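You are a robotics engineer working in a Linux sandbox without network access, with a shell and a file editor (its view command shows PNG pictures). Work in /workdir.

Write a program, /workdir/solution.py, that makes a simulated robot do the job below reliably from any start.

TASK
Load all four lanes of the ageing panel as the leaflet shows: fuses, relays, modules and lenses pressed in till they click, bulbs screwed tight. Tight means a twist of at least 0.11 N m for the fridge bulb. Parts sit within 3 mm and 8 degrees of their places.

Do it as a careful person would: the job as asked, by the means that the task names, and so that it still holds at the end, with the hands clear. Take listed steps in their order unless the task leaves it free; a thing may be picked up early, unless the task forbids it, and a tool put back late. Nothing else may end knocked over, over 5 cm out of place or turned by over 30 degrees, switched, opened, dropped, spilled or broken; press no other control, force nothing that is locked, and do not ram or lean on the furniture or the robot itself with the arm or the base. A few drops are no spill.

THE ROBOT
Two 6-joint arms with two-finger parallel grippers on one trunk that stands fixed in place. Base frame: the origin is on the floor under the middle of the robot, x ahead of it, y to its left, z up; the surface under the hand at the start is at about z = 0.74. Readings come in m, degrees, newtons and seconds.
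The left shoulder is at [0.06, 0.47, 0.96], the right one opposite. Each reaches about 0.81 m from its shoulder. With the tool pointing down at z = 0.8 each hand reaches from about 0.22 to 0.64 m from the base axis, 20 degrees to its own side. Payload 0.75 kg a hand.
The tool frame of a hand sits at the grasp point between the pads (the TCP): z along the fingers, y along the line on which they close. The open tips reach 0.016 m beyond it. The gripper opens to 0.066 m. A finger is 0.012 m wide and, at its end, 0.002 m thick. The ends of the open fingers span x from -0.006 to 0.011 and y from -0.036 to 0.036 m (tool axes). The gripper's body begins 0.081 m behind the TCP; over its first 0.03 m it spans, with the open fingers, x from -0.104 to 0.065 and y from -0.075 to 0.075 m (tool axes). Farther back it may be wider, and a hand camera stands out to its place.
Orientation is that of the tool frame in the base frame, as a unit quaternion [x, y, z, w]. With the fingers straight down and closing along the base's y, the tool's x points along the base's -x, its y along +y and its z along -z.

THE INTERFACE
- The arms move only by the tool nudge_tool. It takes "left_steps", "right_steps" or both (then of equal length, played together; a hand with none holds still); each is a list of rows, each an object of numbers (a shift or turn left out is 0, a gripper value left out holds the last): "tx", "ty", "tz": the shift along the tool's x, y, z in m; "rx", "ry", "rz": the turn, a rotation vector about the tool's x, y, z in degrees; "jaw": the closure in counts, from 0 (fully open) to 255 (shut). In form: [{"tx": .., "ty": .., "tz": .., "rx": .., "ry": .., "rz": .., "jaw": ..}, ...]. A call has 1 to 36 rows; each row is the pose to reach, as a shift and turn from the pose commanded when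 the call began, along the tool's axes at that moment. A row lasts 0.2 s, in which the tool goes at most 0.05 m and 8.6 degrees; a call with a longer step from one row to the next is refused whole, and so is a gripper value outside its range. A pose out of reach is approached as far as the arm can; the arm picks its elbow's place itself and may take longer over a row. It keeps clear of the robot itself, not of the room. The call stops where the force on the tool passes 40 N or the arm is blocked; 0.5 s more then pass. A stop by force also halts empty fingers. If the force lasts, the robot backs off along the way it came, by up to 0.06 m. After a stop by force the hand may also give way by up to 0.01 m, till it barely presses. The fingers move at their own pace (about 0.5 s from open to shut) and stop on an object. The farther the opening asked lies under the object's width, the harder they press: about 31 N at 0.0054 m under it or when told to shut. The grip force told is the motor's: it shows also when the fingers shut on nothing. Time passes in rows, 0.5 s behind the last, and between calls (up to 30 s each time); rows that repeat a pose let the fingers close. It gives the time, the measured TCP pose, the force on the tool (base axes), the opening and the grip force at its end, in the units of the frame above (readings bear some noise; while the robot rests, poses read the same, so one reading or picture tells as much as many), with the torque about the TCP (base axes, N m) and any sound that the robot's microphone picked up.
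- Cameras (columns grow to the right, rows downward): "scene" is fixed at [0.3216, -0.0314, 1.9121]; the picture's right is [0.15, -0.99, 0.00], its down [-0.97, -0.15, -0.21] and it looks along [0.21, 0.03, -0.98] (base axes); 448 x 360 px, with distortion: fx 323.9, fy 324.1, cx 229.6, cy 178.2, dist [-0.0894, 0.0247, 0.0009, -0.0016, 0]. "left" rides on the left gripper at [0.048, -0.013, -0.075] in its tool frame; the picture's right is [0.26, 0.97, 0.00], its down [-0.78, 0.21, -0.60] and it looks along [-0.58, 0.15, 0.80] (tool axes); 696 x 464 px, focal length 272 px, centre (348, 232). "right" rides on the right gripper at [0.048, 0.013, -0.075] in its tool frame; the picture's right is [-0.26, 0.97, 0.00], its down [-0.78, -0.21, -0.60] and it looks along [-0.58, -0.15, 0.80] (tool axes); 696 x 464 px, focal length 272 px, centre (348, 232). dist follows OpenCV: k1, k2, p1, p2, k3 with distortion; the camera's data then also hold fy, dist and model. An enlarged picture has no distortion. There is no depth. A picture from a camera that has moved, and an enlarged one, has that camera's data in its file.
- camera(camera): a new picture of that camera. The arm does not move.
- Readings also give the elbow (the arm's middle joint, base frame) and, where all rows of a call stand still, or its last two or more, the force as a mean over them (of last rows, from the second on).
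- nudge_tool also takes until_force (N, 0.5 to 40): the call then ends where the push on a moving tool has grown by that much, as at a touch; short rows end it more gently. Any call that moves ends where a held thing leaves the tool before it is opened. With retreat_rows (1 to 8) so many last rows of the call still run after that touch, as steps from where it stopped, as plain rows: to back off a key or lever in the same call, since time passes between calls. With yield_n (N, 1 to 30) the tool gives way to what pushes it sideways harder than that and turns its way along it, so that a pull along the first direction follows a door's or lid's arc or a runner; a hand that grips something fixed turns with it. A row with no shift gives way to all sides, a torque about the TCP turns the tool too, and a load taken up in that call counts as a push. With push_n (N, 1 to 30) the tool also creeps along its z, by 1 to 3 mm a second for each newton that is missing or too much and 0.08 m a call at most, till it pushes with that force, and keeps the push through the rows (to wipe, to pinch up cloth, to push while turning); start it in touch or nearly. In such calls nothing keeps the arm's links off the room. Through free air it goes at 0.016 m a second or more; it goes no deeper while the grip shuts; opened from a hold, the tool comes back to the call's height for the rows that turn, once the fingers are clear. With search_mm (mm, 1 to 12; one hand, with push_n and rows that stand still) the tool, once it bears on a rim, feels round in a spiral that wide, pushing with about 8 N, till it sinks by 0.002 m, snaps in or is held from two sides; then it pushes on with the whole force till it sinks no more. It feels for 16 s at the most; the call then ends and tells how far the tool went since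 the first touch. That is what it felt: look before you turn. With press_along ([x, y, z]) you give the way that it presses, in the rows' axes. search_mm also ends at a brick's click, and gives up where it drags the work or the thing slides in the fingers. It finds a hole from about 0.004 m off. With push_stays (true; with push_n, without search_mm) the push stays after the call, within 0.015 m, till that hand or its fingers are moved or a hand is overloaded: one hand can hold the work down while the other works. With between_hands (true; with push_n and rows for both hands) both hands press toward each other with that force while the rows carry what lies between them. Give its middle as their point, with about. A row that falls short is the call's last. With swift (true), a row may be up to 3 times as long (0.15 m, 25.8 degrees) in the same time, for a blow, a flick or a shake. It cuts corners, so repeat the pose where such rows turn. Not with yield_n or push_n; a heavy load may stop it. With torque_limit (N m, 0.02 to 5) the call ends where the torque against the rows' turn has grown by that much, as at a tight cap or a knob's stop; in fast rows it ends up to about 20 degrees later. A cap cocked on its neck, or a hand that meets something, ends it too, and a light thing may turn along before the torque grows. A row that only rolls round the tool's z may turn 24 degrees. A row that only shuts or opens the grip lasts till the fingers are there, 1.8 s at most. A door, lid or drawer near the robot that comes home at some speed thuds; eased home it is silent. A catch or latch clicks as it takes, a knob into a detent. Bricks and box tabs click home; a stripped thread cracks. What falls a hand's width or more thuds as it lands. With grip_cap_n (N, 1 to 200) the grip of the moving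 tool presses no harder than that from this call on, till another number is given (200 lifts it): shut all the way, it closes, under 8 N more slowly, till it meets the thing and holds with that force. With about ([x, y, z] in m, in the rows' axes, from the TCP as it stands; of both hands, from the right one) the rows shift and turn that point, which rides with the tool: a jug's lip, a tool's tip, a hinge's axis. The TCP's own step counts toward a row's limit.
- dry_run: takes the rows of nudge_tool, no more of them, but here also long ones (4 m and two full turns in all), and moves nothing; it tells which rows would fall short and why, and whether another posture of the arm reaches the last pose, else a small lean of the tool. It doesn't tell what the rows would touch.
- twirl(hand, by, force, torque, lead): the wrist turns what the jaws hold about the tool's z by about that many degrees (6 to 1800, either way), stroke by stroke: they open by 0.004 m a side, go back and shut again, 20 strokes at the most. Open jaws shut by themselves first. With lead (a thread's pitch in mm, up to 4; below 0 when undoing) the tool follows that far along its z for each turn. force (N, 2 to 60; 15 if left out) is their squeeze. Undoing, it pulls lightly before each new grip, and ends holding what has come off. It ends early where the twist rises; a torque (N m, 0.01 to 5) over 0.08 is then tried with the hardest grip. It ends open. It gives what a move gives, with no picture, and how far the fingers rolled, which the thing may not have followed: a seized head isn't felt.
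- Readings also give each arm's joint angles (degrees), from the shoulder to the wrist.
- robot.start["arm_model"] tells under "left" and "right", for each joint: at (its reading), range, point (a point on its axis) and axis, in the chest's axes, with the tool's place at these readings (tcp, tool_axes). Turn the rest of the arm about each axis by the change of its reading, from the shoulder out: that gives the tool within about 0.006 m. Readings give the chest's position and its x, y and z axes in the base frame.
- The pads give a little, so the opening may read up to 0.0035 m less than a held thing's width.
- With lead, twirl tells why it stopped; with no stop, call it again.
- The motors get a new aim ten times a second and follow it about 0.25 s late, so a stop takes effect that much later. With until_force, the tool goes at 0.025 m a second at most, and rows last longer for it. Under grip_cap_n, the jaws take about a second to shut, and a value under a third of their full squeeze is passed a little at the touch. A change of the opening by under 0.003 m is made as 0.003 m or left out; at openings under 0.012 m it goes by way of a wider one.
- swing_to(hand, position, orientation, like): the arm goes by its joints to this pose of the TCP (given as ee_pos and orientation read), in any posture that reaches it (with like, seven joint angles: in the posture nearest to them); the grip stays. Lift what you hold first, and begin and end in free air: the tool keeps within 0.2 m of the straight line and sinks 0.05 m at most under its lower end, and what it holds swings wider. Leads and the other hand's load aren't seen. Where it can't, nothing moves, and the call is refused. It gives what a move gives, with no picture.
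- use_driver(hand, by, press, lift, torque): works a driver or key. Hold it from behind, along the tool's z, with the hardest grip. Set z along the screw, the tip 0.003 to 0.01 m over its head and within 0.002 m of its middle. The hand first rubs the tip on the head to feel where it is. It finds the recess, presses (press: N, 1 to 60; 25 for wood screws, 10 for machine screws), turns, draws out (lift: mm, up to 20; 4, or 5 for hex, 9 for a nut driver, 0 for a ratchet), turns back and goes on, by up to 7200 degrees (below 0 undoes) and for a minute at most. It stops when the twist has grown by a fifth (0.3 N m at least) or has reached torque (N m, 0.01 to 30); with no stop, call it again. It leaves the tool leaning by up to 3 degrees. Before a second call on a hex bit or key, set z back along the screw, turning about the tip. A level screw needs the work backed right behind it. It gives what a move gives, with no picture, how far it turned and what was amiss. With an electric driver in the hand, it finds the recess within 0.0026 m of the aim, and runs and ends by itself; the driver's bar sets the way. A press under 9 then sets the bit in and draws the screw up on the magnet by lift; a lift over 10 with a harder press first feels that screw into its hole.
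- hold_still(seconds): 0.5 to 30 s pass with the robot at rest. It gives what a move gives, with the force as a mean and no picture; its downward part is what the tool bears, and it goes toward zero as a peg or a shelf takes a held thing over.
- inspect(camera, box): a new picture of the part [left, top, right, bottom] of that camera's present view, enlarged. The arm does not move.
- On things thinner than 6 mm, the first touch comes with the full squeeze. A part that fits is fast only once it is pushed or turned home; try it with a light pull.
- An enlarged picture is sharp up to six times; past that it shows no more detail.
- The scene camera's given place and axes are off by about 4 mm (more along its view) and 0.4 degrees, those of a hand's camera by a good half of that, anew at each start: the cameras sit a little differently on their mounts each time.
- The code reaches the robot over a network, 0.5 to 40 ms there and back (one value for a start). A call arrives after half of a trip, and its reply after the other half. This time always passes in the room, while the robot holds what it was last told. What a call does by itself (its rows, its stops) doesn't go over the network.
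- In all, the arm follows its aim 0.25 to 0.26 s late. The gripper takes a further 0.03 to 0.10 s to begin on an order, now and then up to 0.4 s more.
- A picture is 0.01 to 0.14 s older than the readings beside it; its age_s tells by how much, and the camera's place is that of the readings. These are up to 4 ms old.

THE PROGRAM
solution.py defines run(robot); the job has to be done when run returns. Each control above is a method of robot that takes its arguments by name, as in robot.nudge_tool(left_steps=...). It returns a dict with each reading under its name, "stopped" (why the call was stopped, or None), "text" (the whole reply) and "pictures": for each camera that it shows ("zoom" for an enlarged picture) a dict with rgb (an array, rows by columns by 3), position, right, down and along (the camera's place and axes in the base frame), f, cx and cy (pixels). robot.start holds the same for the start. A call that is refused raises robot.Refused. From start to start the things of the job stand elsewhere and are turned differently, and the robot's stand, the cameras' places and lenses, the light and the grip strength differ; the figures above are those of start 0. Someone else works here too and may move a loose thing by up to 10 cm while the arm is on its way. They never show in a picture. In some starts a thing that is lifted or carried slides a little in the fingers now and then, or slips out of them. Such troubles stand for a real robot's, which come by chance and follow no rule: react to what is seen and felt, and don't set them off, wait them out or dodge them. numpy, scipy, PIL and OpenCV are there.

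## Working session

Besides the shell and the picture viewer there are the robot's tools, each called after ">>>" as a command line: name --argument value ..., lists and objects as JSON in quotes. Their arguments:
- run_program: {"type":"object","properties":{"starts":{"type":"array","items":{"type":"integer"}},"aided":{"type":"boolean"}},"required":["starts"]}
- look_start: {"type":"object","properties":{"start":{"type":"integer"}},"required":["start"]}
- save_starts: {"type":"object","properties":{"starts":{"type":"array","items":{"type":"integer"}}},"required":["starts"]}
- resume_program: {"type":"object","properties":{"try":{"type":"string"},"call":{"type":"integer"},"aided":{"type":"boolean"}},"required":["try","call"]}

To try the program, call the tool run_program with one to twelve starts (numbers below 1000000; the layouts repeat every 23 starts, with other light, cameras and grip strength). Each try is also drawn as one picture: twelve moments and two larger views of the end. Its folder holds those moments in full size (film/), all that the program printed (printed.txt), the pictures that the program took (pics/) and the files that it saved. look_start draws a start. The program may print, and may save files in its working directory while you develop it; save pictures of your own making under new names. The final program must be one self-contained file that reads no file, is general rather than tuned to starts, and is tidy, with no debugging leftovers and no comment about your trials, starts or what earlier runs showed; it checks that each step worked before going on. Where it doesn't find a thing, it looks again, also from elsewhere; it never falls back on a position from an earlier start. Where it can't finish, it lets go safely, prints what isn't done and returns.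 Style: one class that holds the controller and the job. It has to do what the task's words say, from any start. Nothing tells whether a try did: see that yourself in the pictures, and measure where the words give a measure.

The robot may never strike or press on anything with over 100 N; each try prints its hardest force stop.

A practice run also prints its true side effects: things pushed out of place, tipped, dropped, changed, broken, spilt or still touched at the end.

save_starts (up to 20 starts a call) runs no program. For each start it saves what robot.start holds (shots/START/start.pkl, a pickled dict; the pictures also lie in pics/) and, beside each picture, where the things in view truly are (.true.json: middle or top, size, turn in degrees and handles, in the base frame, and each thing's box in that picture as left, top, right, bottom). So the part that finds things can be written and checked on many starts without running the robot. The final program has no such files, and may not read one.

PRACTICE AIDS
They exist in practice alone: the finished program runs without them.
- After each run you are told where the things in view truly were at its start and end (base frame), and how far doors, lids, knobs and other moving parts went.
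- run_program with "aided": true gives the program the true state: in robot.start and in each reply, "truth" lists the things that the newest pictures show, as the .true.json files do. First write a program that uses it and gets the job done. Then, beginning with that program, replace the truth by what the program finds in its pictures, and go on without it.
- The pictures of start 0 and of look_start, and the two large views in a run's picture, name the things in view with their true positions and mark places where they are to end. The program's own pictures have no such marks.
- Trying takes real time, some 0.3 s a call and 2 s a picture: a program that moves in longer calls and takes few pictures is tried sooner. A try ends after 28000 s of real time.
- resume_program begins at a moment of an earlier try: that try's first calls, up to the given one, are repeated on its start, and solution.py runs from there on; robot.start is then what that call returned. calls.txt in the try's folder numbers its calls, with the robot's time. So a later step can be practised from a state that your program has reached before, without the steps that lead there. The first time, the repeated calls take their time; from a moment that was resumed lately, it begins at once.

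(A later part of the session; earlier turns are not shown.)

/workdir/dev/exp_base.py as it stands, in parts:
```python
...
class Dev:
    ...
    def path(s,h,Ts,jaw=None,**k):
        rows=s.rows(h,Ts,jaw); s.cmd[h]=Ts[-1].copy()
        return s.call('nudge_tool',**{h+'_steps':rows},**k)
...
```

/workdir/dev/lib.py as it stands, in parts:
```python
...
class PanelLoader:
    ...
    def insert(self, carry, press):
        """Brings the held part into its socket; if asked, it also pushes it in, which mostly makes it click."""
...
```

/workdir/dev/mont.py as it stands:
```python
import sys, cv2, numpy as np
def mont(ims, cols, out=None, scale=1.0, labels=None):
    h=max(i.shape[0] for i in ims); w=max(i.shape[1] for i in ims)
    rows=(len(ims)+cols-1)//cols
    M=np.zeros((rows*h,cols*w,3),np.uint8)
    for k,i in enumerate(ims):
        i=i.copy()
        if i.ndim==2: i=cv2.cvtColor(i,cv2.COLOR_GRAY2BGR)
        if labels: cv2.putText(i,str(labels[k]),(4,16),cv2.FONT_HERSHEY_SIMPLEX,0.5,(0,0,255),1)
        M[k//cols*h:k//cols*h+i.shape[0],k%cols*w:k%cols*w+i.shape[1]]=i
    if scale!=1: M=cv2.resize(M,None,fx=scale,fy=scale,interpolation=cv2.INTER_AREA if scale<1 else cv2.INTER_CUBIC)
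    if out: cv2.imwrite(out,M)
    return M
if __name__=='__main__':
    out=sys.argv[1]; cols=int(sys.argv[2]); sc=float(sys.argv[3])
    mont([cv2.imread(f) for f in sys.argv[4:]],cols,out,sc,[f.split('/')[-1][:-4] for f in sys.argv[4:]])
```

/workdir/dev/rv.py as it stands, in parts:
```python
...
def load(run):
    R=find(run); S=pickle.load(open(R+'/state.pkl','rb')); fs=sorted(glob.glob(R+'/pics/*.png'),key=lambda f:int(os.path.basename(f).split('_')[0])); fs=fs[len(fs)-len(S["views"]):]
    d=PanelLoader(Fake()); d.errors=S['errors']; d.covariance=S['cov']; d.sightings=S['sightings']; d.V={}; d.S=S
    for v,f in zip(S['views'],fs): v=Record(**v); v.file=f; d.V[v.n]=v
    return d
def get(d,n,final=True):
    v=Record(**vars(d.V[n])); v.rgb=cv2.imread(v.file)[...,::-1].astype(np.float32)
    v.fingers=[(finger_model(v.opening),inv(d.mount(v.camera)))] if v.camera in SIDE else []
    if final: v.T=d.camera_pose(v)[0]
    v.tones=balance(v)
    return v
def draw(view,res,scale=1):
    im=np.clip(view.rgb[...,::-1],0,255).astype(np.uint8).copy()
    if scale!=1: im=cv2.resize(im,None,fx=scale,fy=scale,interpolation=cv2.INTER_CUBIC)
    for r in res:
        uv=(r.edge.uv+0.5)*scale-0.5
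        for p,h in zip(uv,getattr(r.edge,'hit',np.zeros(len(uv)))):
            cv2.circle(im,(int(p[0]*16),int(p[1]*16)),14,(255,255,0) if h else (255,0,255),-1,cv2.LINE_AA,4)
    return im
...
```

```bash
cd /workdir && awk '/#7[4-9] /,/#91 /' runs/035_start0/dev.txt | grep -E 'sight|held|find|off' | sed 's/  */ /g' | cut -c1-170 | head -14;  awk '/#6[6-9] /,/#105 /' runs/035_start2/dev.txt | grep -E 'sight|held|find|off' | sed 's/  */ /g' | cut -c1-170 | sed -n 5,16p; echo;  awk '/#106 /,/#127 /' runs/035_start1/dev.txt | grep -E 'sight|held|find|off' | sed 's/  */ /g' | cut -c1-170
cat > dev/t15.py <<'E'
import sys; sys.path.insert(0,'/workdir/dev')
from rv import *
d=load('35:0'); ims=[]; ns=[]
for n in (82,86):
    n=min(d.V,key=lambda k:abs(k-n-0.1)); v=get(d,n); im=draw(v,getattr(v,'fits',[]),2); ns.append(n); ims.append(im[:700])
mont(ims,1,'/workdir/v/a.png',1,ns)
E
python3 dev/t15.py
```

```text
 sight 77 panel ('0.84 755', array([-0.13, 0.16, 0.01, -0.01, 0.03, 0.02]))
 find fuse 0.74 0.27 [-0.31 0.37 0.7 0.28 0.83 1.29] at [518.6 2.9 782. ] [([0.521, 0.005, 0.781], -90.0, 11)]
 held fuse 0.62 -0.22 [-0.03 0.01 0.29 0.32 -0.1 0.15] at [519. 2.9 782.3] [([0.521, 0.006, 0.781], -90.0, 11)]
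 sight 84 panel ('0.70 631', array([-0.26, -0.7 , -0.1 , 0.08, 0.07, -0.02]))
 held fuse 0.73 0.06 [-0.02 0.25 -0.08 0.01 0.14 -0.27] at [ 517. -207.7 792.2] [([0.52, -0.205, 0.793], -90.0, 11)]
 sight 86 panel ('0.67 599', array([-0.15, -0.34, -0.27, 0.03, -0. , -0.03]))
 held fuse 0.69 -0.10 [ 0.12 0.67 -0.26 0.39 -0. 0.19] at [ 517.5 -206.9 783.1] [([0.521, -0.205, 0.784], -90.0, 12)]
 sight 90 panel ('0.64 576', array([-0.12, -0.26, -0.1 , -0.02, -0.02, 0.05]))
 held fuse 0.63 -0.09 [ 0.11 0.44 -0.16 -0.04 0.1 0.16] at [ 518.1 -208. 780.8] [([0.521, -0.206, 0.781], -90.0, 12)]
 off [ 0.21 -0.45 6.02 -0.13 -0.03 0.46]
 sight 74 panel ('0.65 589', array([ 0.34, 0. , -0.04, -0.09, 0.05, 0.09]))
 held fuse 0.69 -0.05 [ 0.19 -0.95 -0.35 -0.54 -0.14 -0.61] at [523.6 8. 781.1] [([0.521, 0.006, 0.781], -90.0, 10)]
 off [ 0.21 -0.18 5.98 -0.68 -0.47 -0.9 ]
 sight 80 panel ('0.87 782', array([-0.27, 0.32, 0.24, 0.1 , 0.03, -0.02]))
 find fuse 0.79 0.28 [-0.22 1.36 0.57 0.36 0.13 1.02] at [523.3 9.3 781.4] [([0.521, 0.006, 0.781], -90.0, 10)]
 held fuse 0.60 -0.20 [0.27 0.94 0.02 0.94 0.05 0.51] at [523.6 10.2 781.4] [([0.521, 0.005, 0.782], -90.0, 13)]
 sight 94 panel ('0.68 614', array([-0.19, -0.36, -0.12, 0. , -0.08, 0.07]))
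 held fuse 0.73 -0.08 [-0.1 -0.5 0.13 0.14 -0.01 -0.38] at [ 523.9 -203. 795.7] [([0.52, -0.208, 0.796], -91.0, 13)]
 sight 96 panel ('0.66 590', array([-0.33, -0.03, 0.26, -0.02, 0.06, -0.02]))
 held fuse 0.69 -0.08 [ 0.1 0.58 -0.22 0.23 0.03 0.51] at [ 525.3 -202.1 784.9] [([0.521, -0.207, 0.786], -90.0, 12)]
 sight 99 panel ('0.61 549', array([-0.45, -0.22, 0.11, -0.01, -0.01, -0.05]))
 held fuse 0.69 -0.07 [-0.01 0.2 -0.06 0.23 0.03 -0.01] at [ 525.4 -202.8 780.4] [([0.521, -0.208, 0.781], -90.0, 12)]

 sight 109 panel ('0.87 785', array([-0.18, 0.29, 0.16, 0.03, -0.04, -0.12]))
 find fuse 0.70 0.28 [0.26 0.75 0.4 0.58 0.33 0.81] at [519.6 -1.4 782. ] [([0.521, 0.006, 0.781], -90.0, 8)]
 held fuse 0.60 -0.17 [-0.13 0.27 0.05 0.1 -0.11 0.39] at [519.3 -1.1 782.1] [([0.521, 0.006, 0.781], -90.0, 8)]
 sight 116 panel ('0.83 751', array([-0.17, -0.3 , 0.31, -0.01, 0.1 , 0.03]))
 held fuse 0.58 -0.10 [ 0.68 3.03 -1.39 0.91 -0.19 0.29] at [ 519.6 -140.4 792.7] [([0.522, -0.137, 0.794], -91.0, 8)]
 sight 118 panel ('0.79 707', array([-0.29, -0.07, 0.21, -0.08, 0.12, -0.01]))
 held fuse 0.60 -0.15 [-0.52 -2.71 1.3 -0.78 0.03 -0.26] at [ 516.7 -145. 785.1] [([0.52, -0.138, 0.785], -90.0, 8)]
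 sight 123 panel ('0.78 701', array([-0.12, -0.39, -0.06, -0.08, -0.01, 0.03]))
 held fuse 0.64 -0.16 [-0.09 -0.34 0.13 -0.15 -0.03 -0.12] at [ 517.3 -141.6 781.2] [([0.521, -0.134, 0.781], -90.0, 7)]
 off [-0.09 0.47 6.3 -0.72 -0.97 0.17]
```

View /workdir/v/a.png

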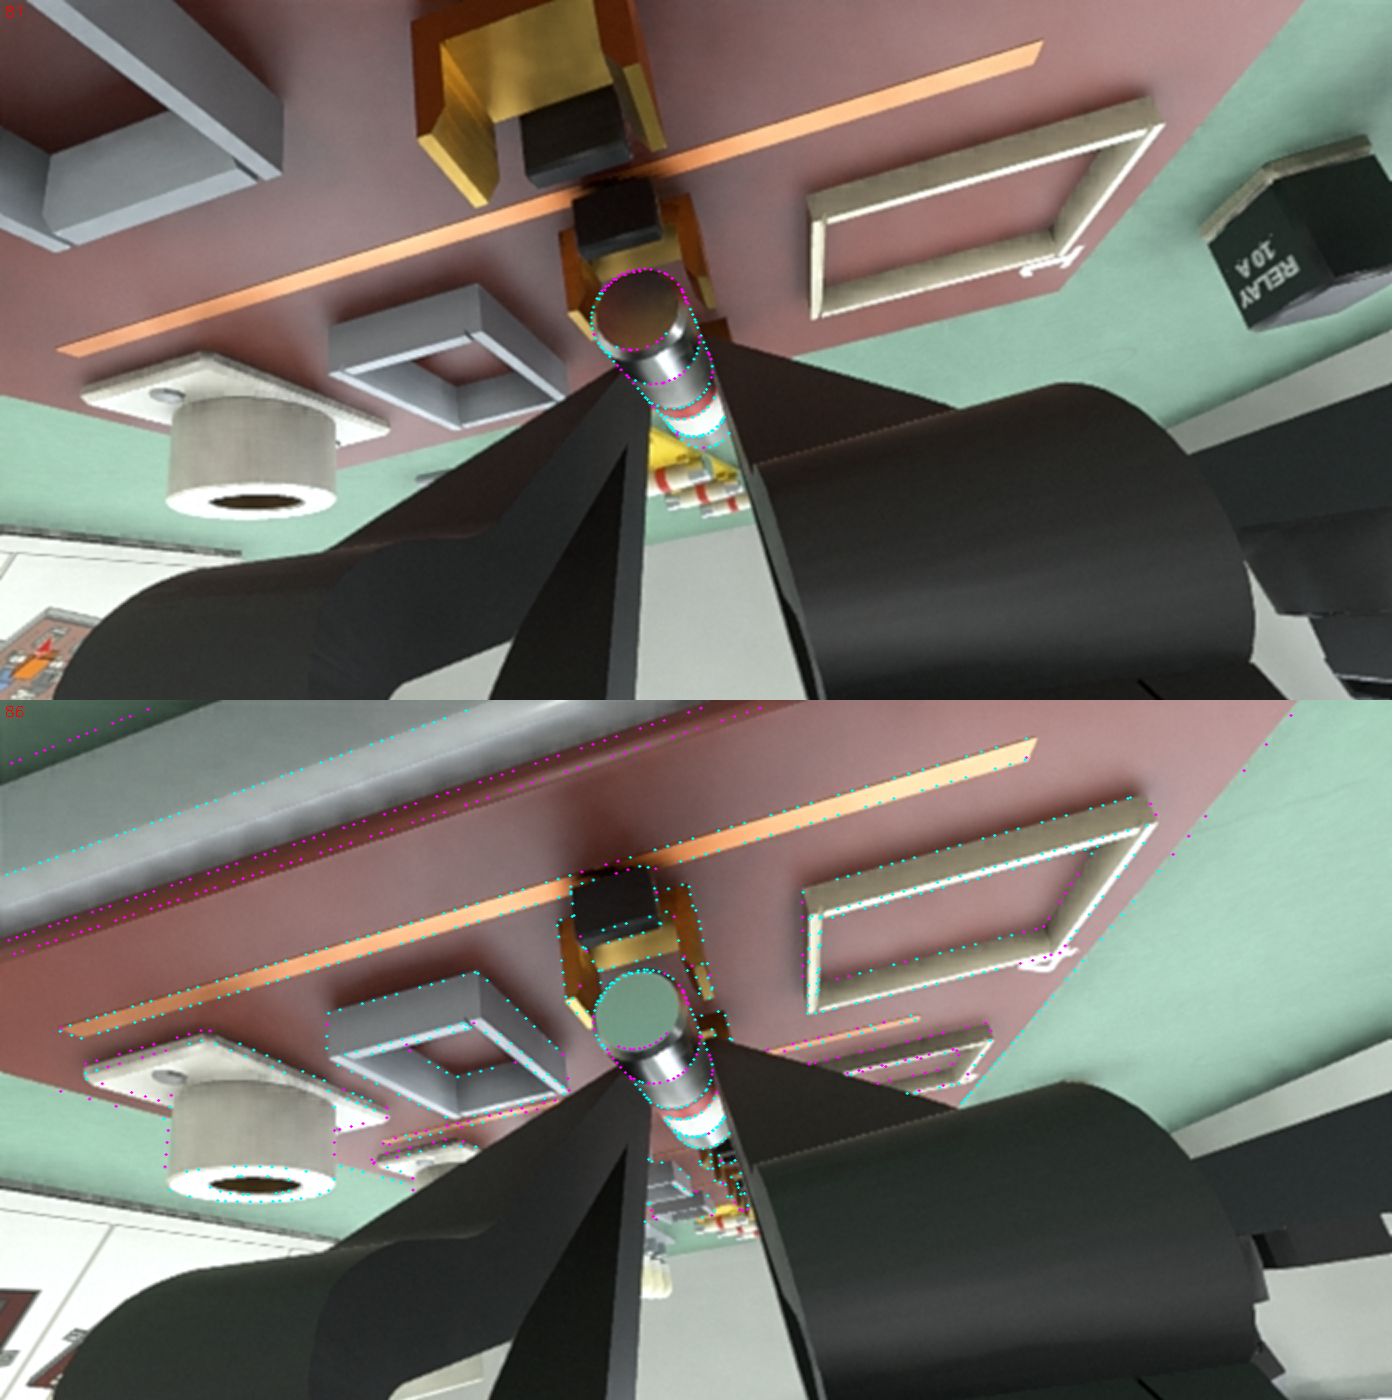

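```bash
cd /workdir && ls && wc -l src/*.py dev/*.py && cat mk.sh && cat src/a_geo.py
```

```text
__pycache__
dev
mk.sh
pics
runs
shots
solution.py
src
start0
v
   142 src/a_geo.py
   255 src/b_vis.py
   271 src/c_parts.py
   326 src/d_core.py
   463 src/e_job.py
    63 src/x_dev.py
    23 dev/ba.py
    29 dev/ba2.py
    40 dev/ba3.py
     5 dev/ba4.py
     7 dev/bear.py
    30 dev/brief.py
    35 dev/cal1.py
    35 dev/col1.py
    28 dev/det1.py
    30 dev/det2.py
    16 dev/det3.py
    14 dev/e1.py
    14 dev/e10.py
    15 dev/e11.py
    22 dev/e12.py
    20 dev/e13.py
     8 dev/e14.py
    21 dev/e15.py
    21 dev/e16.py
    18 dev/e17.py
    29 dev/e18.py
    21 dev/e19.py
    30 dev/e2.py
    20 dev/e20.py
    32 dev/e21.py
    36 dev/e3.py
    11 dev/e4.py
    34 dev/e5.py
    40 dev/e6.py
    28 dev/e7.py
    20 dev/e8.py
    48 dev/e9.py
    11 dev/embed.py
    36 dev/exp_base.py
     2 dev/full.py
    13 dev/k1.py
     7 dev/k2.py
    40 dev/kin.py
  1520 dev/lib.py
    16 dev/mont.py
     9 dev/old.py
     8 dev/ov.py
    77 dev/parts1.py
    26 dev/parts2.py
    16 dev/pl1.py
    47 dev/pm.py
    36 dev/rv.py
    44 dev/sh1.py
    17 dev/sh2.py
    21 dev/srv1.py
     9 dev/srv2.py
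    16 dev/srv3.py
     6 dev/srv4.py
    19 dev/srv5.py
    13 dev/t1.py
    10 dev/t10.py
    17 dev/t11.py
    15 dev/t12.py
    10 dev/t13.py
    20 dev/t14.py
     6 dev/t15.py
    15 dev/t16.py
    25 dev/t2.py
    10 dev/t3.py
    11 dev/t4.py
    10 dev/t5.py
    12 dev/t6.py
    11 dev/t7.py
     7 dev/t8.py
    10 dev/t9.py
   147 dev/vis.py
  4645 total
#!/bin/sh
cd /workdir; cat src/a_geo.py src/b_vis.py $(ls src/c_*.py 2>/dev/null) src/d_core.py $(ls src/e_*.py 2>/dev/null) src/x_dev.py > dev/lib.py; cat dev/lib.py "$@" > solution.py; python3 -m py_compile solution.py
"""Loads the four lanes of the ageing panel: fuses, relays, modules, lenses and bulbs."""
from types import SimpleNamespace as Record

import cv2
import numpy as np
from scipy.spatial import ConvexHull
from scipy.spatial.transform import Rotation

MM = 1e-3
DEG = np.pi / 180
UP = np.array([0.0, 0.0, 1.0])
TABLE_Z = 0.74


# ---------------------------------------------------------------- poses

def rx(a):
    c, s = np.cos(a), np.sin(a)
    return np.array([[1, 0, 0], [0, c, -s], [0, s, c]])


def ry(a):
    c, s = np.cos(a), np.sin(a)
    return np.array([[c, 0, s], [0, 1, 0], [-s, 0, c]])


def rz(a):
    c, s = np.cos(a), np.sin(a)
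    return np.array([[c, -s, 0], [s, c, 0], [0, 0, 1]])


def rotm(v):
    return Rotation.from_rotvec(v).as_matrix()


def rotvec(R):
    return Rotation.from_matrix(R).as_rotvec()


def pose(R=np.eye(3), p=(0, 0, 0)):
    T = np.eye(4)
    T[:3, :3], T[:3, 3] = R, p
    return T


def inv(T):
    return pose(T[:3, :3].T, -T[:3, :3].T @ T[:3, 3])


def apply(T, points):
    return np.asarray(points) @ T[:3, :3].T + T[:3, 3]


def shifted(T, shift):
    return pose(T[:3, :3], T[:3, 3] + shift)


def exp6(d):
    return pose(rotm(d[3:]), d[:3])


def log6(T):
    return np.r_[T[:3, 3], rotvec(T[:3, :3])]


def adjoint(T):
    R = T[:3, :3]
    return np.block([[R, np.cross(T[:3, 3], R.T).T], [np.zeros((3, 3)), R]])


def between(A, B, step, turn):
    """Poses from A (left out) to B, at most so far and so much turned from one to the next."""
    shift, spin = B[:3, 3] - A[:3, 3], rotvec(B[:3, :3] @ A[:3, :3].T)
    n = int(max(np.linalg.norm(shift) / step, np.linalg.norm(spin) / turn)) + 1
    return [pose(rotm(spin * t) @ A[:3, :3], A[:3, 3] + shift * t) for t in np.arange(1, n + 1) / n]


def mm_deg(shift, turn):
    return np.r_[np.broadcast_to(shift, 3) * MM, np.broadcast_to(turn, 3) * DEG]


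def tool(p, yaw=0.0, lean=0.0):
    """A hand's pose: fingers down, leaning ahead by so many degrees, then turned about the vertical."""
    return pose(rz(yaw * DEG) @ ry(-lean * DEG) @ np.diag([-1.0, 1, -1]), p)


# ---------------------------------------------------------------- arms

SIDE = {"left": -1.0, "right": 1.0}
SHOULDER = {hand: np.array([0.06, -0.47 * side, 0.96]) for hand, side in SIDE.items()}
UPPER_ARM, CRANK, FOREARM, HAND = np.hypot(0.3, 0.05955), np.arctan2(0.05955, 0.3), 0.3, 0.1997
JOINT_LOW = np.array([-175, -104, 2, -175, -105, -175]) * DEG
JOINT_HIGH = np.array([175, 70, 178, 175, 126, 175]) * DEG
FRICTION = np.array([0.12, 0.85, 0.42, 0.22, 0.22, 0.2]) * DEG
STIFFNESS = np.array([70.0, 265, 270, 25, 100, 10])
MOUNT = {"left": exp6([0.048, -0.013, -0.0753, -0.544, -0.417, 1.264]),
         "right": exp6([0.048, 0.013, -0.0753, -0.449, -0.5815, 1.7595])}
JAW_SPAN = 0.0661


def chain(hand, q):
    """The tool's pose at these joint angles, with each joint's axis and a point on it."""
    side, shoulder = SIDE[hand], SHOULDER[hand]
    waist = rz(side * q[0])
    elbow = shoulder + UPPER_ARM * (waist @ ry(q[1] + CRANK))[:, 2]
    forearm = waist @ ry(q[1] + q[2]) @ rz(side * q[3])
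    wrist = elbow + FOREARM * forearm[:, 2]
    R = forearm @ ry(q[4]) @ rz(side * q[5])
    axes = [side * UP, waist[:, 1], waist[:, 1], side * forearm[:, 2], forearm[:, 1], side * R[:, 2]]
    return pose(R, wrist + HAND * R[:, 2]), np.array(axes), np.array([shoulder, shoulder, elbow, wrist, wrist, wrist])


def fk(hand, q):
    return chain(hand, q)[0]


def jacobian(hand, q, point):
    """How a point that rides with the tool shifts, and how the tool turns, with each joint."""
    _, axes, origins = chain(hand, q)
    return np.vstack([np.cross(axes, point - origins).T, axes.T])


def ik(hand, T):
    """Joint angles for a pose of the tool, elbow up; None beyond the arm's length."""
    side = SIDE[hand]
    d = T[:3, 3] - HAND * T[:3, 2] - SHOULDER[hand]
    cos = (d @ d - UPPER_ARM ** 2 - FOREARM ** 2) / (2 * UPPER_ARM * FOREARM)
    if abs(cos) > 1:
        return None
    bend, bearing = np.arccos(cos), np.arctan2(d[1], d[0])
    lift = np.arctan2(np.hypot(d[0], d[1]), d[2]) - np.arctan2(FOREARM * np.sin(bend), UPPER_ARM + FOREARM * cos)
    M = (rz(bearing) @ ry(lift + bend)).T @ T[:3, :3]
    return np.array([side * bearing, lift - CRANK, bend + CRANK, side * np.arctan2(M[1, 2], M[0, 2]),
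                     np.arccos(np.clip(M[2, 2], -1, 1)), side * np.arctan2(M[2, 1], -M[2, 0])])


def sag(hand, q):
    """How far the joints hang below their aims under the arm's weight."""
    T = fk(hand, q)
    reach = np.linalg.norm((T[:3, 3] - HAND / 2 * T[:3, 2] - SHOULDER[hand])[:2])
    return np.array([0, 1.1 + 3.1 * (reach - 0.5), 0.5, 0, 0, 0]) * DEG
```

```bash
cd /workdir && cat src/b_vis.py
```

```text
# ---------------------------------------------------------------- shapes, in mm

def solid(corners, top, side=None):
    """A convex body from its corners, with the colours that it shows facing up and facing sideways."""
    V = np.array(corners, float) * MM
    hull = ConvexHull(V)
    planes, face = np.unique(hull.equations.round(6) + 0.0, axis=0, return_inverse=True)
    edges = [(*np.delete(triangle, k), face[i], face[j]) for i, triangle in enumerate(hull.simplices)
             for k, j in enumerate(hull.neighbors[i]) if i < j and face[i] != face[j]]
    middle = (V.min(0) + V.max(0)) / 2
    return Record(V=V, planes=planes, edges=np.array(edges), middle=middle,
                  radius=np.linalg.norm(V - middle, axis=1).max(), top=np.array(top, float),
                  side=0.68 * np.array(top) if side is None else np.array(side, float))


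def model(solids, creases=True, glossy=False):
    """Solids gathered into one thing, with the ends of all edges and the planes that meet there.
    A glossy thing mirrors what is near it, so any step of tone counts as its edge."""
    ends = [np.vstack([s.V[s.edges[:, k]] for s in solids]) for k in (0, 1)]
    faces = [np.vstack([s.planes[s.edges[:, k]] for s in solids]) for k in (2, 3)]
    sharp = creases & ((faces[0][:, :3] * faces[1][:, :3]).sum(1) < 0.8)
    return Record(solids=solids, ends=ends, faces=faces, sharp=sharp, middle=np.array([s.middle for s in solids]),
                  radius=np.array([s.radius for s in solids]), glossy=glossy)


def box(x, y, z):
    """The corners of a box; a single number for x or y is a half width."""
    x, y = (np.array([-v, v]) if np.isscalar(v) else v for v in (x, y))
    return np.array([(a, b, c) for a in x for b in y for c in np.atleast_1d(z)], float)


def lathe(rings, sides=24):
    a = np.arange(sides) * 2 * np.pi / sides
    return np.vstack([np.c_[r * np.cos(a), r * np.sin(a), np.full(sides, z)] for r, z in rings])


def wall(outer, thick, height, crown, chamfer, run):
    """A wall across x with a chamfer on its inner side."""
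    profile = [(outer, 0), (outer, height), (outer - crown, height), (outer - thick, height - chamfer),
               (outer - thick, 0)]
    return np.array([(x, y, z) for x, z in profile for y in run])


def frame(half_x, half_y, thick, *profile):
    """The four walls of a socket."""
    across = wall(half_x, thick, *profile, (-half_y, half_y))
    along = wall(half_y, thick, *profile, (thick - half_x, half_x - thick))[:, [1, 0, 2]]
    return [across, across * [-1, 1, 1], along, along * [1, -1, 1]]


LANES = (105, 35, -35, -105)
LAMP_X, RELAY_X, FUSE_X, MODULE_X = 77.04, 28.82, -13.12, -65.09


def panel_model():
    """The bare panel, about the middle of the board's top."""
    solids = [solid(box(103.14, 149.85, (-2.64, 0)), (160, 72, 62)),
              solid(np.vstack([box(106.9, 154.75, (-26, -6.4)), box(103.15, 151, -2.64)]),
                    (200, 200, 205), (125, 130, 135))]
    for y in LANES:
        lamp, relay, fuse, module = (np.array([x, y, 0]) for x in (LAMP_X, RELAY_X, FUSE_X, MODULE_X))
        solids += [solid(box(13.86, 21.97, (0, 1.98)) + lamp, (240, 236, 226)),
                   solid(lathe([(13.54, 1), (13.54, 21.08)]) + lamp, (252, 250, 246), (178, 170, 162)),
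                   solid(lathe([(7.12, 20), (7.12, 21.1)]) + lamp, (85, 62, 22), (85, 62, 22)),
                   solid(box((-68.96, 80.75), (y - 31.08, y - 27.92), (-1, 0.05)), (200, 115, 60), (200, 115, 60))]
        solids += [solid(w + relay, (185, 190, 200)) for w in frame(14.54, 17.56, 3.1, 8.9, 1.8, 2.43)]
        solids += [solid(w + module, (250, 245, 228), (195, 180, 155))
                   for w in frame(24.71, 15.72, 2.29, 5.2, 1.63, 1.63)]
        jaw = wall(10.39, 2.92, 13.76, 1.63, 2.8, (14.46, 23.55))
        for end in (1, -1):
            solids += [solid(w * [1, end, 1] + fuse, (205, 160, 60), (125, 55, 18))
                       for w in (jaw, jaw * [-1, 1, 1], box(7.47, (14.46, 23.55), (0, 3.78)))]
            solids.append(solid(box(5.73, (26.42, 29.11), (0, 8.46)) * [1, end, 1] + fuse, (68, 68, 72), (35, 30, 30)))
    return model(solids)


FINGER = [np.array(corners) for corners in (
    [(-0.7, -0.1, 15.2), (-0.7, 0.8, 15.2), (9, 0.4, 16.3), (9, 1.3, 16.3), (-20.8, 5.5, -40.2), (-20.8, 22.5, -40.2),
     (20.4, 8.2, -40.2), (20.4, 25.3, -40.2), (-26.5, 7.1, -55.7), (-26.5, 24.1, -55.7), (23.6, 10.4, -55.7),
     (23.6, 27.4, -55.7)],
    [(-14, 7.9, -55.7), (-14, 24.9, -55.7), (-14, 9.8, -71.1), (-14, 26.9, -71.1), (20.2, 8.1, -39.1),
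     (20.2, 25.1, -39.1), (29.6, 10, -49.3), (29.6, 27, -49.3), (29.6, 11.4, -60.8), (29.6, 28.4, -60.8),
     (14.2, 11.7, -71.1), (14.2, 28.7, -71.1)])]
TIP = np.array([4.2, 0, 15.7]) * MM
TIP_CORNERS = np.array([(-0.7, 0, 15.2), (9, 0, 16.3)]) * MM


def finger_model(opening):
    """Both fingers in the tool's frame."""
    return model([solid((corners + [0, opening / 2 / MM, 0]) * [1, side, 1], (38, 40, 40), (38, 40, 40))
                  for side in (1, -1) for corners in FINGER])


# ---------------------------------------------------------------- laying shapes on pictures

TABLE_COLOUR = np.array([143.0, 174, 154])
TONE_AXES = np.array([[0.2, 0.2, 0.2], [0.7, -0.7, 0], [0.4, 0.4, -0.8]])


def tone(rgb):
    """Lightness and two hues on a log scale, so that light and colour cast only shift them."""
    return (np.log(rgb + 12.0) @ TONE_AXES.T).astype(np.float32)


def project(view, points):
    return points[..., :2] / np.maximum(points[..., 2:], 1e-3) * view.f + view.centre


def rays_of(view, uv):
    return np.c_[(uv - view.centre) / view.f, np.ones(len(uv))]


def lookup(image, uv):
    flat = uv.reshape(-1, uv.shape[-2], 2).astype(np.float32)
    found = cv2.remap(image, flat, None, cv2.INTER_LINEAR, borderMode=cv2.BORDER_REPLICATE)
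    return found.reshape(*uv.shape[:-1], -1)


def cast(view, uv, things):
    """Depth and colour at these pixels of things given as (model, pose in the camera's frame)."""
    rays = rays_of(view, uv)
    unit = rays / np.linalg.norm(rays, axis=1)[:, None]
    depth, colour = np.full(len(rays), np.inf), np.tile(TABLE_COLOUR, (len(rays), 1))
    for shape, T in things:
        R, eye, middles = T[:3, :3], inv(T)[:3, 3], apply(T, shape.middle)
        outside = (middles ** 2).sum(1) - shape.radius ** 2
        near = middles @ unit.T > np.where(outside > 0, np.sqrt(np.abs(outside)), -np.inf)[:, None]
        for i in np.flatnonzero(near.any(1)):
            body, k = shape.solids[i], np.flatnonzero(near[i])
            normals = body.planes[:, :3] @ R.T
            slope = rays[k] @ normals.T
            slope[np.abs(slope) < 1e-12] = 1e-12
            t = -(body.planes[:, :3] @ eye + body.planes[:, 3]) / slope
            entries = np.where(slope < 0, t, -np.inf)
            face, entry = entries.argmax(1), entries.max(1)
            hit = (entry < np.where(slope > 0, t, np.inf).min(1)) & (entry > 0) & (entry < depth[k])
            depth[k[hit]] = entry[hit]
            upward = np.clip(normals[face[hit]] @ view.T[2, :3], 0, 1)
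            colour[k[hit]] = body.side + upward[:, None] * (body.top - body.side)
    return depth, colour


def outline(view, shape, T, others, spacing=3.0, gap=1.3, most=900):
    """Points on a model's visible edges, with the step of tone to be expected across each."""
    eye = np.r_[inv(T)[:3, 3], 1]
    front = [planes @ eye > 0 for planes in shape.faces]
    shown = (front[0] != front[1]) | (front[0] & shape.sharp)
    A, B = (apply(T, end[shown]) for end in shape.ends)
    rough = np.linalg.norm(A - B, axis=1) / np.maximum((A[:, 2] + B[:, 2]) / 2, 0.05) * view.f
    exact = np.linalg.norm(project(view, A) - project(view, B), axis=1)
    length = np.minimum(np.where(np.minimum(A[:, 2], B[:, 2]) > 0.02, exact, rough), 3000)
    stops = np.cumsum(length)
    at = np.arange(spacing / 2, stops[-1], spacing)
    k = np.searchsorted(stops, at)
    P = B[k] + ((stops[k] - at) / length[k])[:, None] * (A - B)[k]
    uv = project(view, P)
    keep = np.flatnonzero((P[:, 2] > 0.02) & ((uv > 3) & (uv < view.size - 4)).all(1))
    keep = keep[::1 + len(keep) // (4 * most)]
    k, P, uv = k[keep], P[keep], uv[keep]
    normal = (project(view, P + 1e-3 * (B - A)[k]) - uv)[:, ::-1] * [1, -1]
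    normal /= np.linalg.norm(normal, axis=1)[:, None] + 1e-12
    depth, colour = cast(view, np.vstack([uv, uv + gap * normal, uv - gap * normal]), [(shape, T), *others])
    _, plus, minus = tone(colour).reshape(3, -1, 3)
    size = np.linalg.norm(plus - minus, axis=1)
    keep = np.flatnonzero((depth[:len(P)] > P[:, 2] - 0.15 * MM) & (size > 0.13))
    if len(keep) > most:
        keep = keep[np.linspace(0, len(keep) - 1, most).astype(int)]
    return Record(P=P[keep], uv=uv[keep], normal=normal[keep], size=size[keep], glossy=shape.glossy,
                  step=(plus - minus)[keep] / size[keep, None])


def agreement(seen, edge):
    """How well steps of tone in the picture agree with the expected ones, from 0 to 1."""
    size = np.linalg.norm(seen, axis=-1)
    if edge.glossy:
        return size / (size + 0.1)
    along = np.maximum((seen * edge.step).sum(-1), 0)
    cos = along / (size + 1e-6)
    return cos * cos * along / (along + 0.05 + 0.15 * edge.size)


def edge_marks(view, edge, reach):
    """For each point of an outline the likeliest offsets of its edge in the picture, and their weights."""
    offsets = np.arange(-reach - 2, reach + 3.0)
    line, tangent = edge.uv + offsets[:, None, None] * edge.normal, edge.normal[:, ::-1] * [1, -1]
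    rgb = sum(lookup(view.rgb, line + k * tangent) for k in (-1.2, 0, 1.2)) / 3
    tones, slope = tone(rgb), np.linalg.norm(rgb[2:] - rgb[:-2], axis=-1)
    before, here, after = slope[:-2], slope[1:-1], slope[2:]
    weight = agreement(tones[4:] - tones[:-4], edge) * ((here > before) & (here >= after))
    weight *= np.clip(here / (0.03 * rgb[2:-2].mean(-1) + 2) - 1, 0, 1)
    at = offsets[2:-2, None] + 0.5 * (before - after) / np.minimum(before - 2 * here + after, -1e-6)
    best = np.argsort(-weight, axis=0)[:4]
    return np.take_along_axis(at, best, 0).T, np.take_along_axis(weight, best, 0).T


def edge_jacobian(view, edge):
    """How far each point of an outline moves across its edge as the thing shifts and turns."""
    across = np.c_[edge.normal, -(edge.normal * edge.P[:, :2]).sum(1) / edge.P[:, 2]] * view.f / edge.P[:, 2:]
    return np.c_[across, np.cross(edge.P, across)]


def spread_at(T, shift, turn):
    """Ways in which a pose may be off, by so many mm and degrees along and about the axes of frame T."""
    size = mm_deg(shift, turn)
    return (adjoint(T) * size)[:, size > 0]


def search(view, shape, guess, spread, others, blurs=(5, 3, 1.8)):
    """The mix of the spread's columns under which the outline agrees best with the blurred picture."""
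    rng, n = np.random.default_rng(0), spread.shape[1]
    best, mixes = np.zeros(n), rng.normal(size=(1500, n)) * 1.2
    mixes[0] = 0
    for blur in blurs:
        shift = exp6(spread @ best)
        edge = outline(view, shape, shift @ guess, others, spacing=4, gap=max(1.3, blur / 2), most=260)
        if len(edge.P) < 10:
            break
        image = tone(cv2.GaussianBlur(view.rgb, (0, 0), blur))
        points = apply(inv(shift), edge.P).astype(np.float32)
        J = edge_jacobian(view, edge) @ spread
        scatter = np.linalg.cholesky(np.linalg.inv(J.T @ J / len(J) / (0.5 * blur) ** 2 + 6 * np.eye(n)))
        for _ in range(3):
            moves = (mixes @ spread.T).astype(np.float32)
            uv = project(view, points @ rotm(-moves[:, 3:]).astype(np.float32) + moves[:, None, :3])
            seen = lookup(image, uv + blur * edge.normal) - lookup(image, uv - blur * edge.normal)
            elite = mixes[np.argsort(0.002 * (mixes ** 2).sum(1) - agreement(seen, edge).mean(1))[:24]]
            best = elite[0]
            one, other = elite[rng.integers(24, size=(2, 400))]
            mixes = np.vstack([elite, elite[(24 * rng.random(400) ** 2).astype(int)]
                               + 0.4 * (one - other) * rng.random((400, 1))
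                               + rng.normal(size=(400, n)) @ scatter.T / np.sqrt(n / 2)])
    return best


def fit(view, shape, guess, spread, others=(), wide=True):
    """Lays a model on a picture: its pose in the camera's frame and the share of its edges that were found."""
    n = spread.shape[1]
    mix = search(view, shape, guess, spread, others) if wide else np.zeros(n)
    for reach in (8, 4, 3):
        edge = outline(view, shape, exp6(spread @ mix) @ guess, others)
        if len(edge.P) < 12:
            return Record(T=guess, share=0.0, count=0, info=np.zeros((6, 6)), edge=edge)
        at, weight = edge_marks(view, edge, reach)
        J6 = edge_jacobian(view, edge)
        J, change = J6 @ spread, np.zeros(n)
        for width in np.geomspace(reach / 2, max(0.6, reach / 6), 8):
            w = weight * np.exp(-0.5 * ((at - (J @ change)[:, None]) / width) ** 2)
            w *= min(1.0, 60 / len(J)) / (0.6 * width) ** 2 / (w.sum(1, keepdims=True) + 0.15)
            change = np.linalg.solve(J.T @ (J * w.sum(1)[:, None]) + np.eye(n), J.T @ (w * at).sum(1) - mix)
        mix = mix + change
    edge.hit = (weight * (np.abs(at - (J @ change)[:, None]) < 1.2)).max(1) > 0.25
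    return Record(T=exp6(spread @ mix) @ guess, share=edge.hit.mean(), count=int(edge.hit.sum()),
                  info=J6.T @ (J6 * w.sum(1)[:, None]), edge=edge)
```

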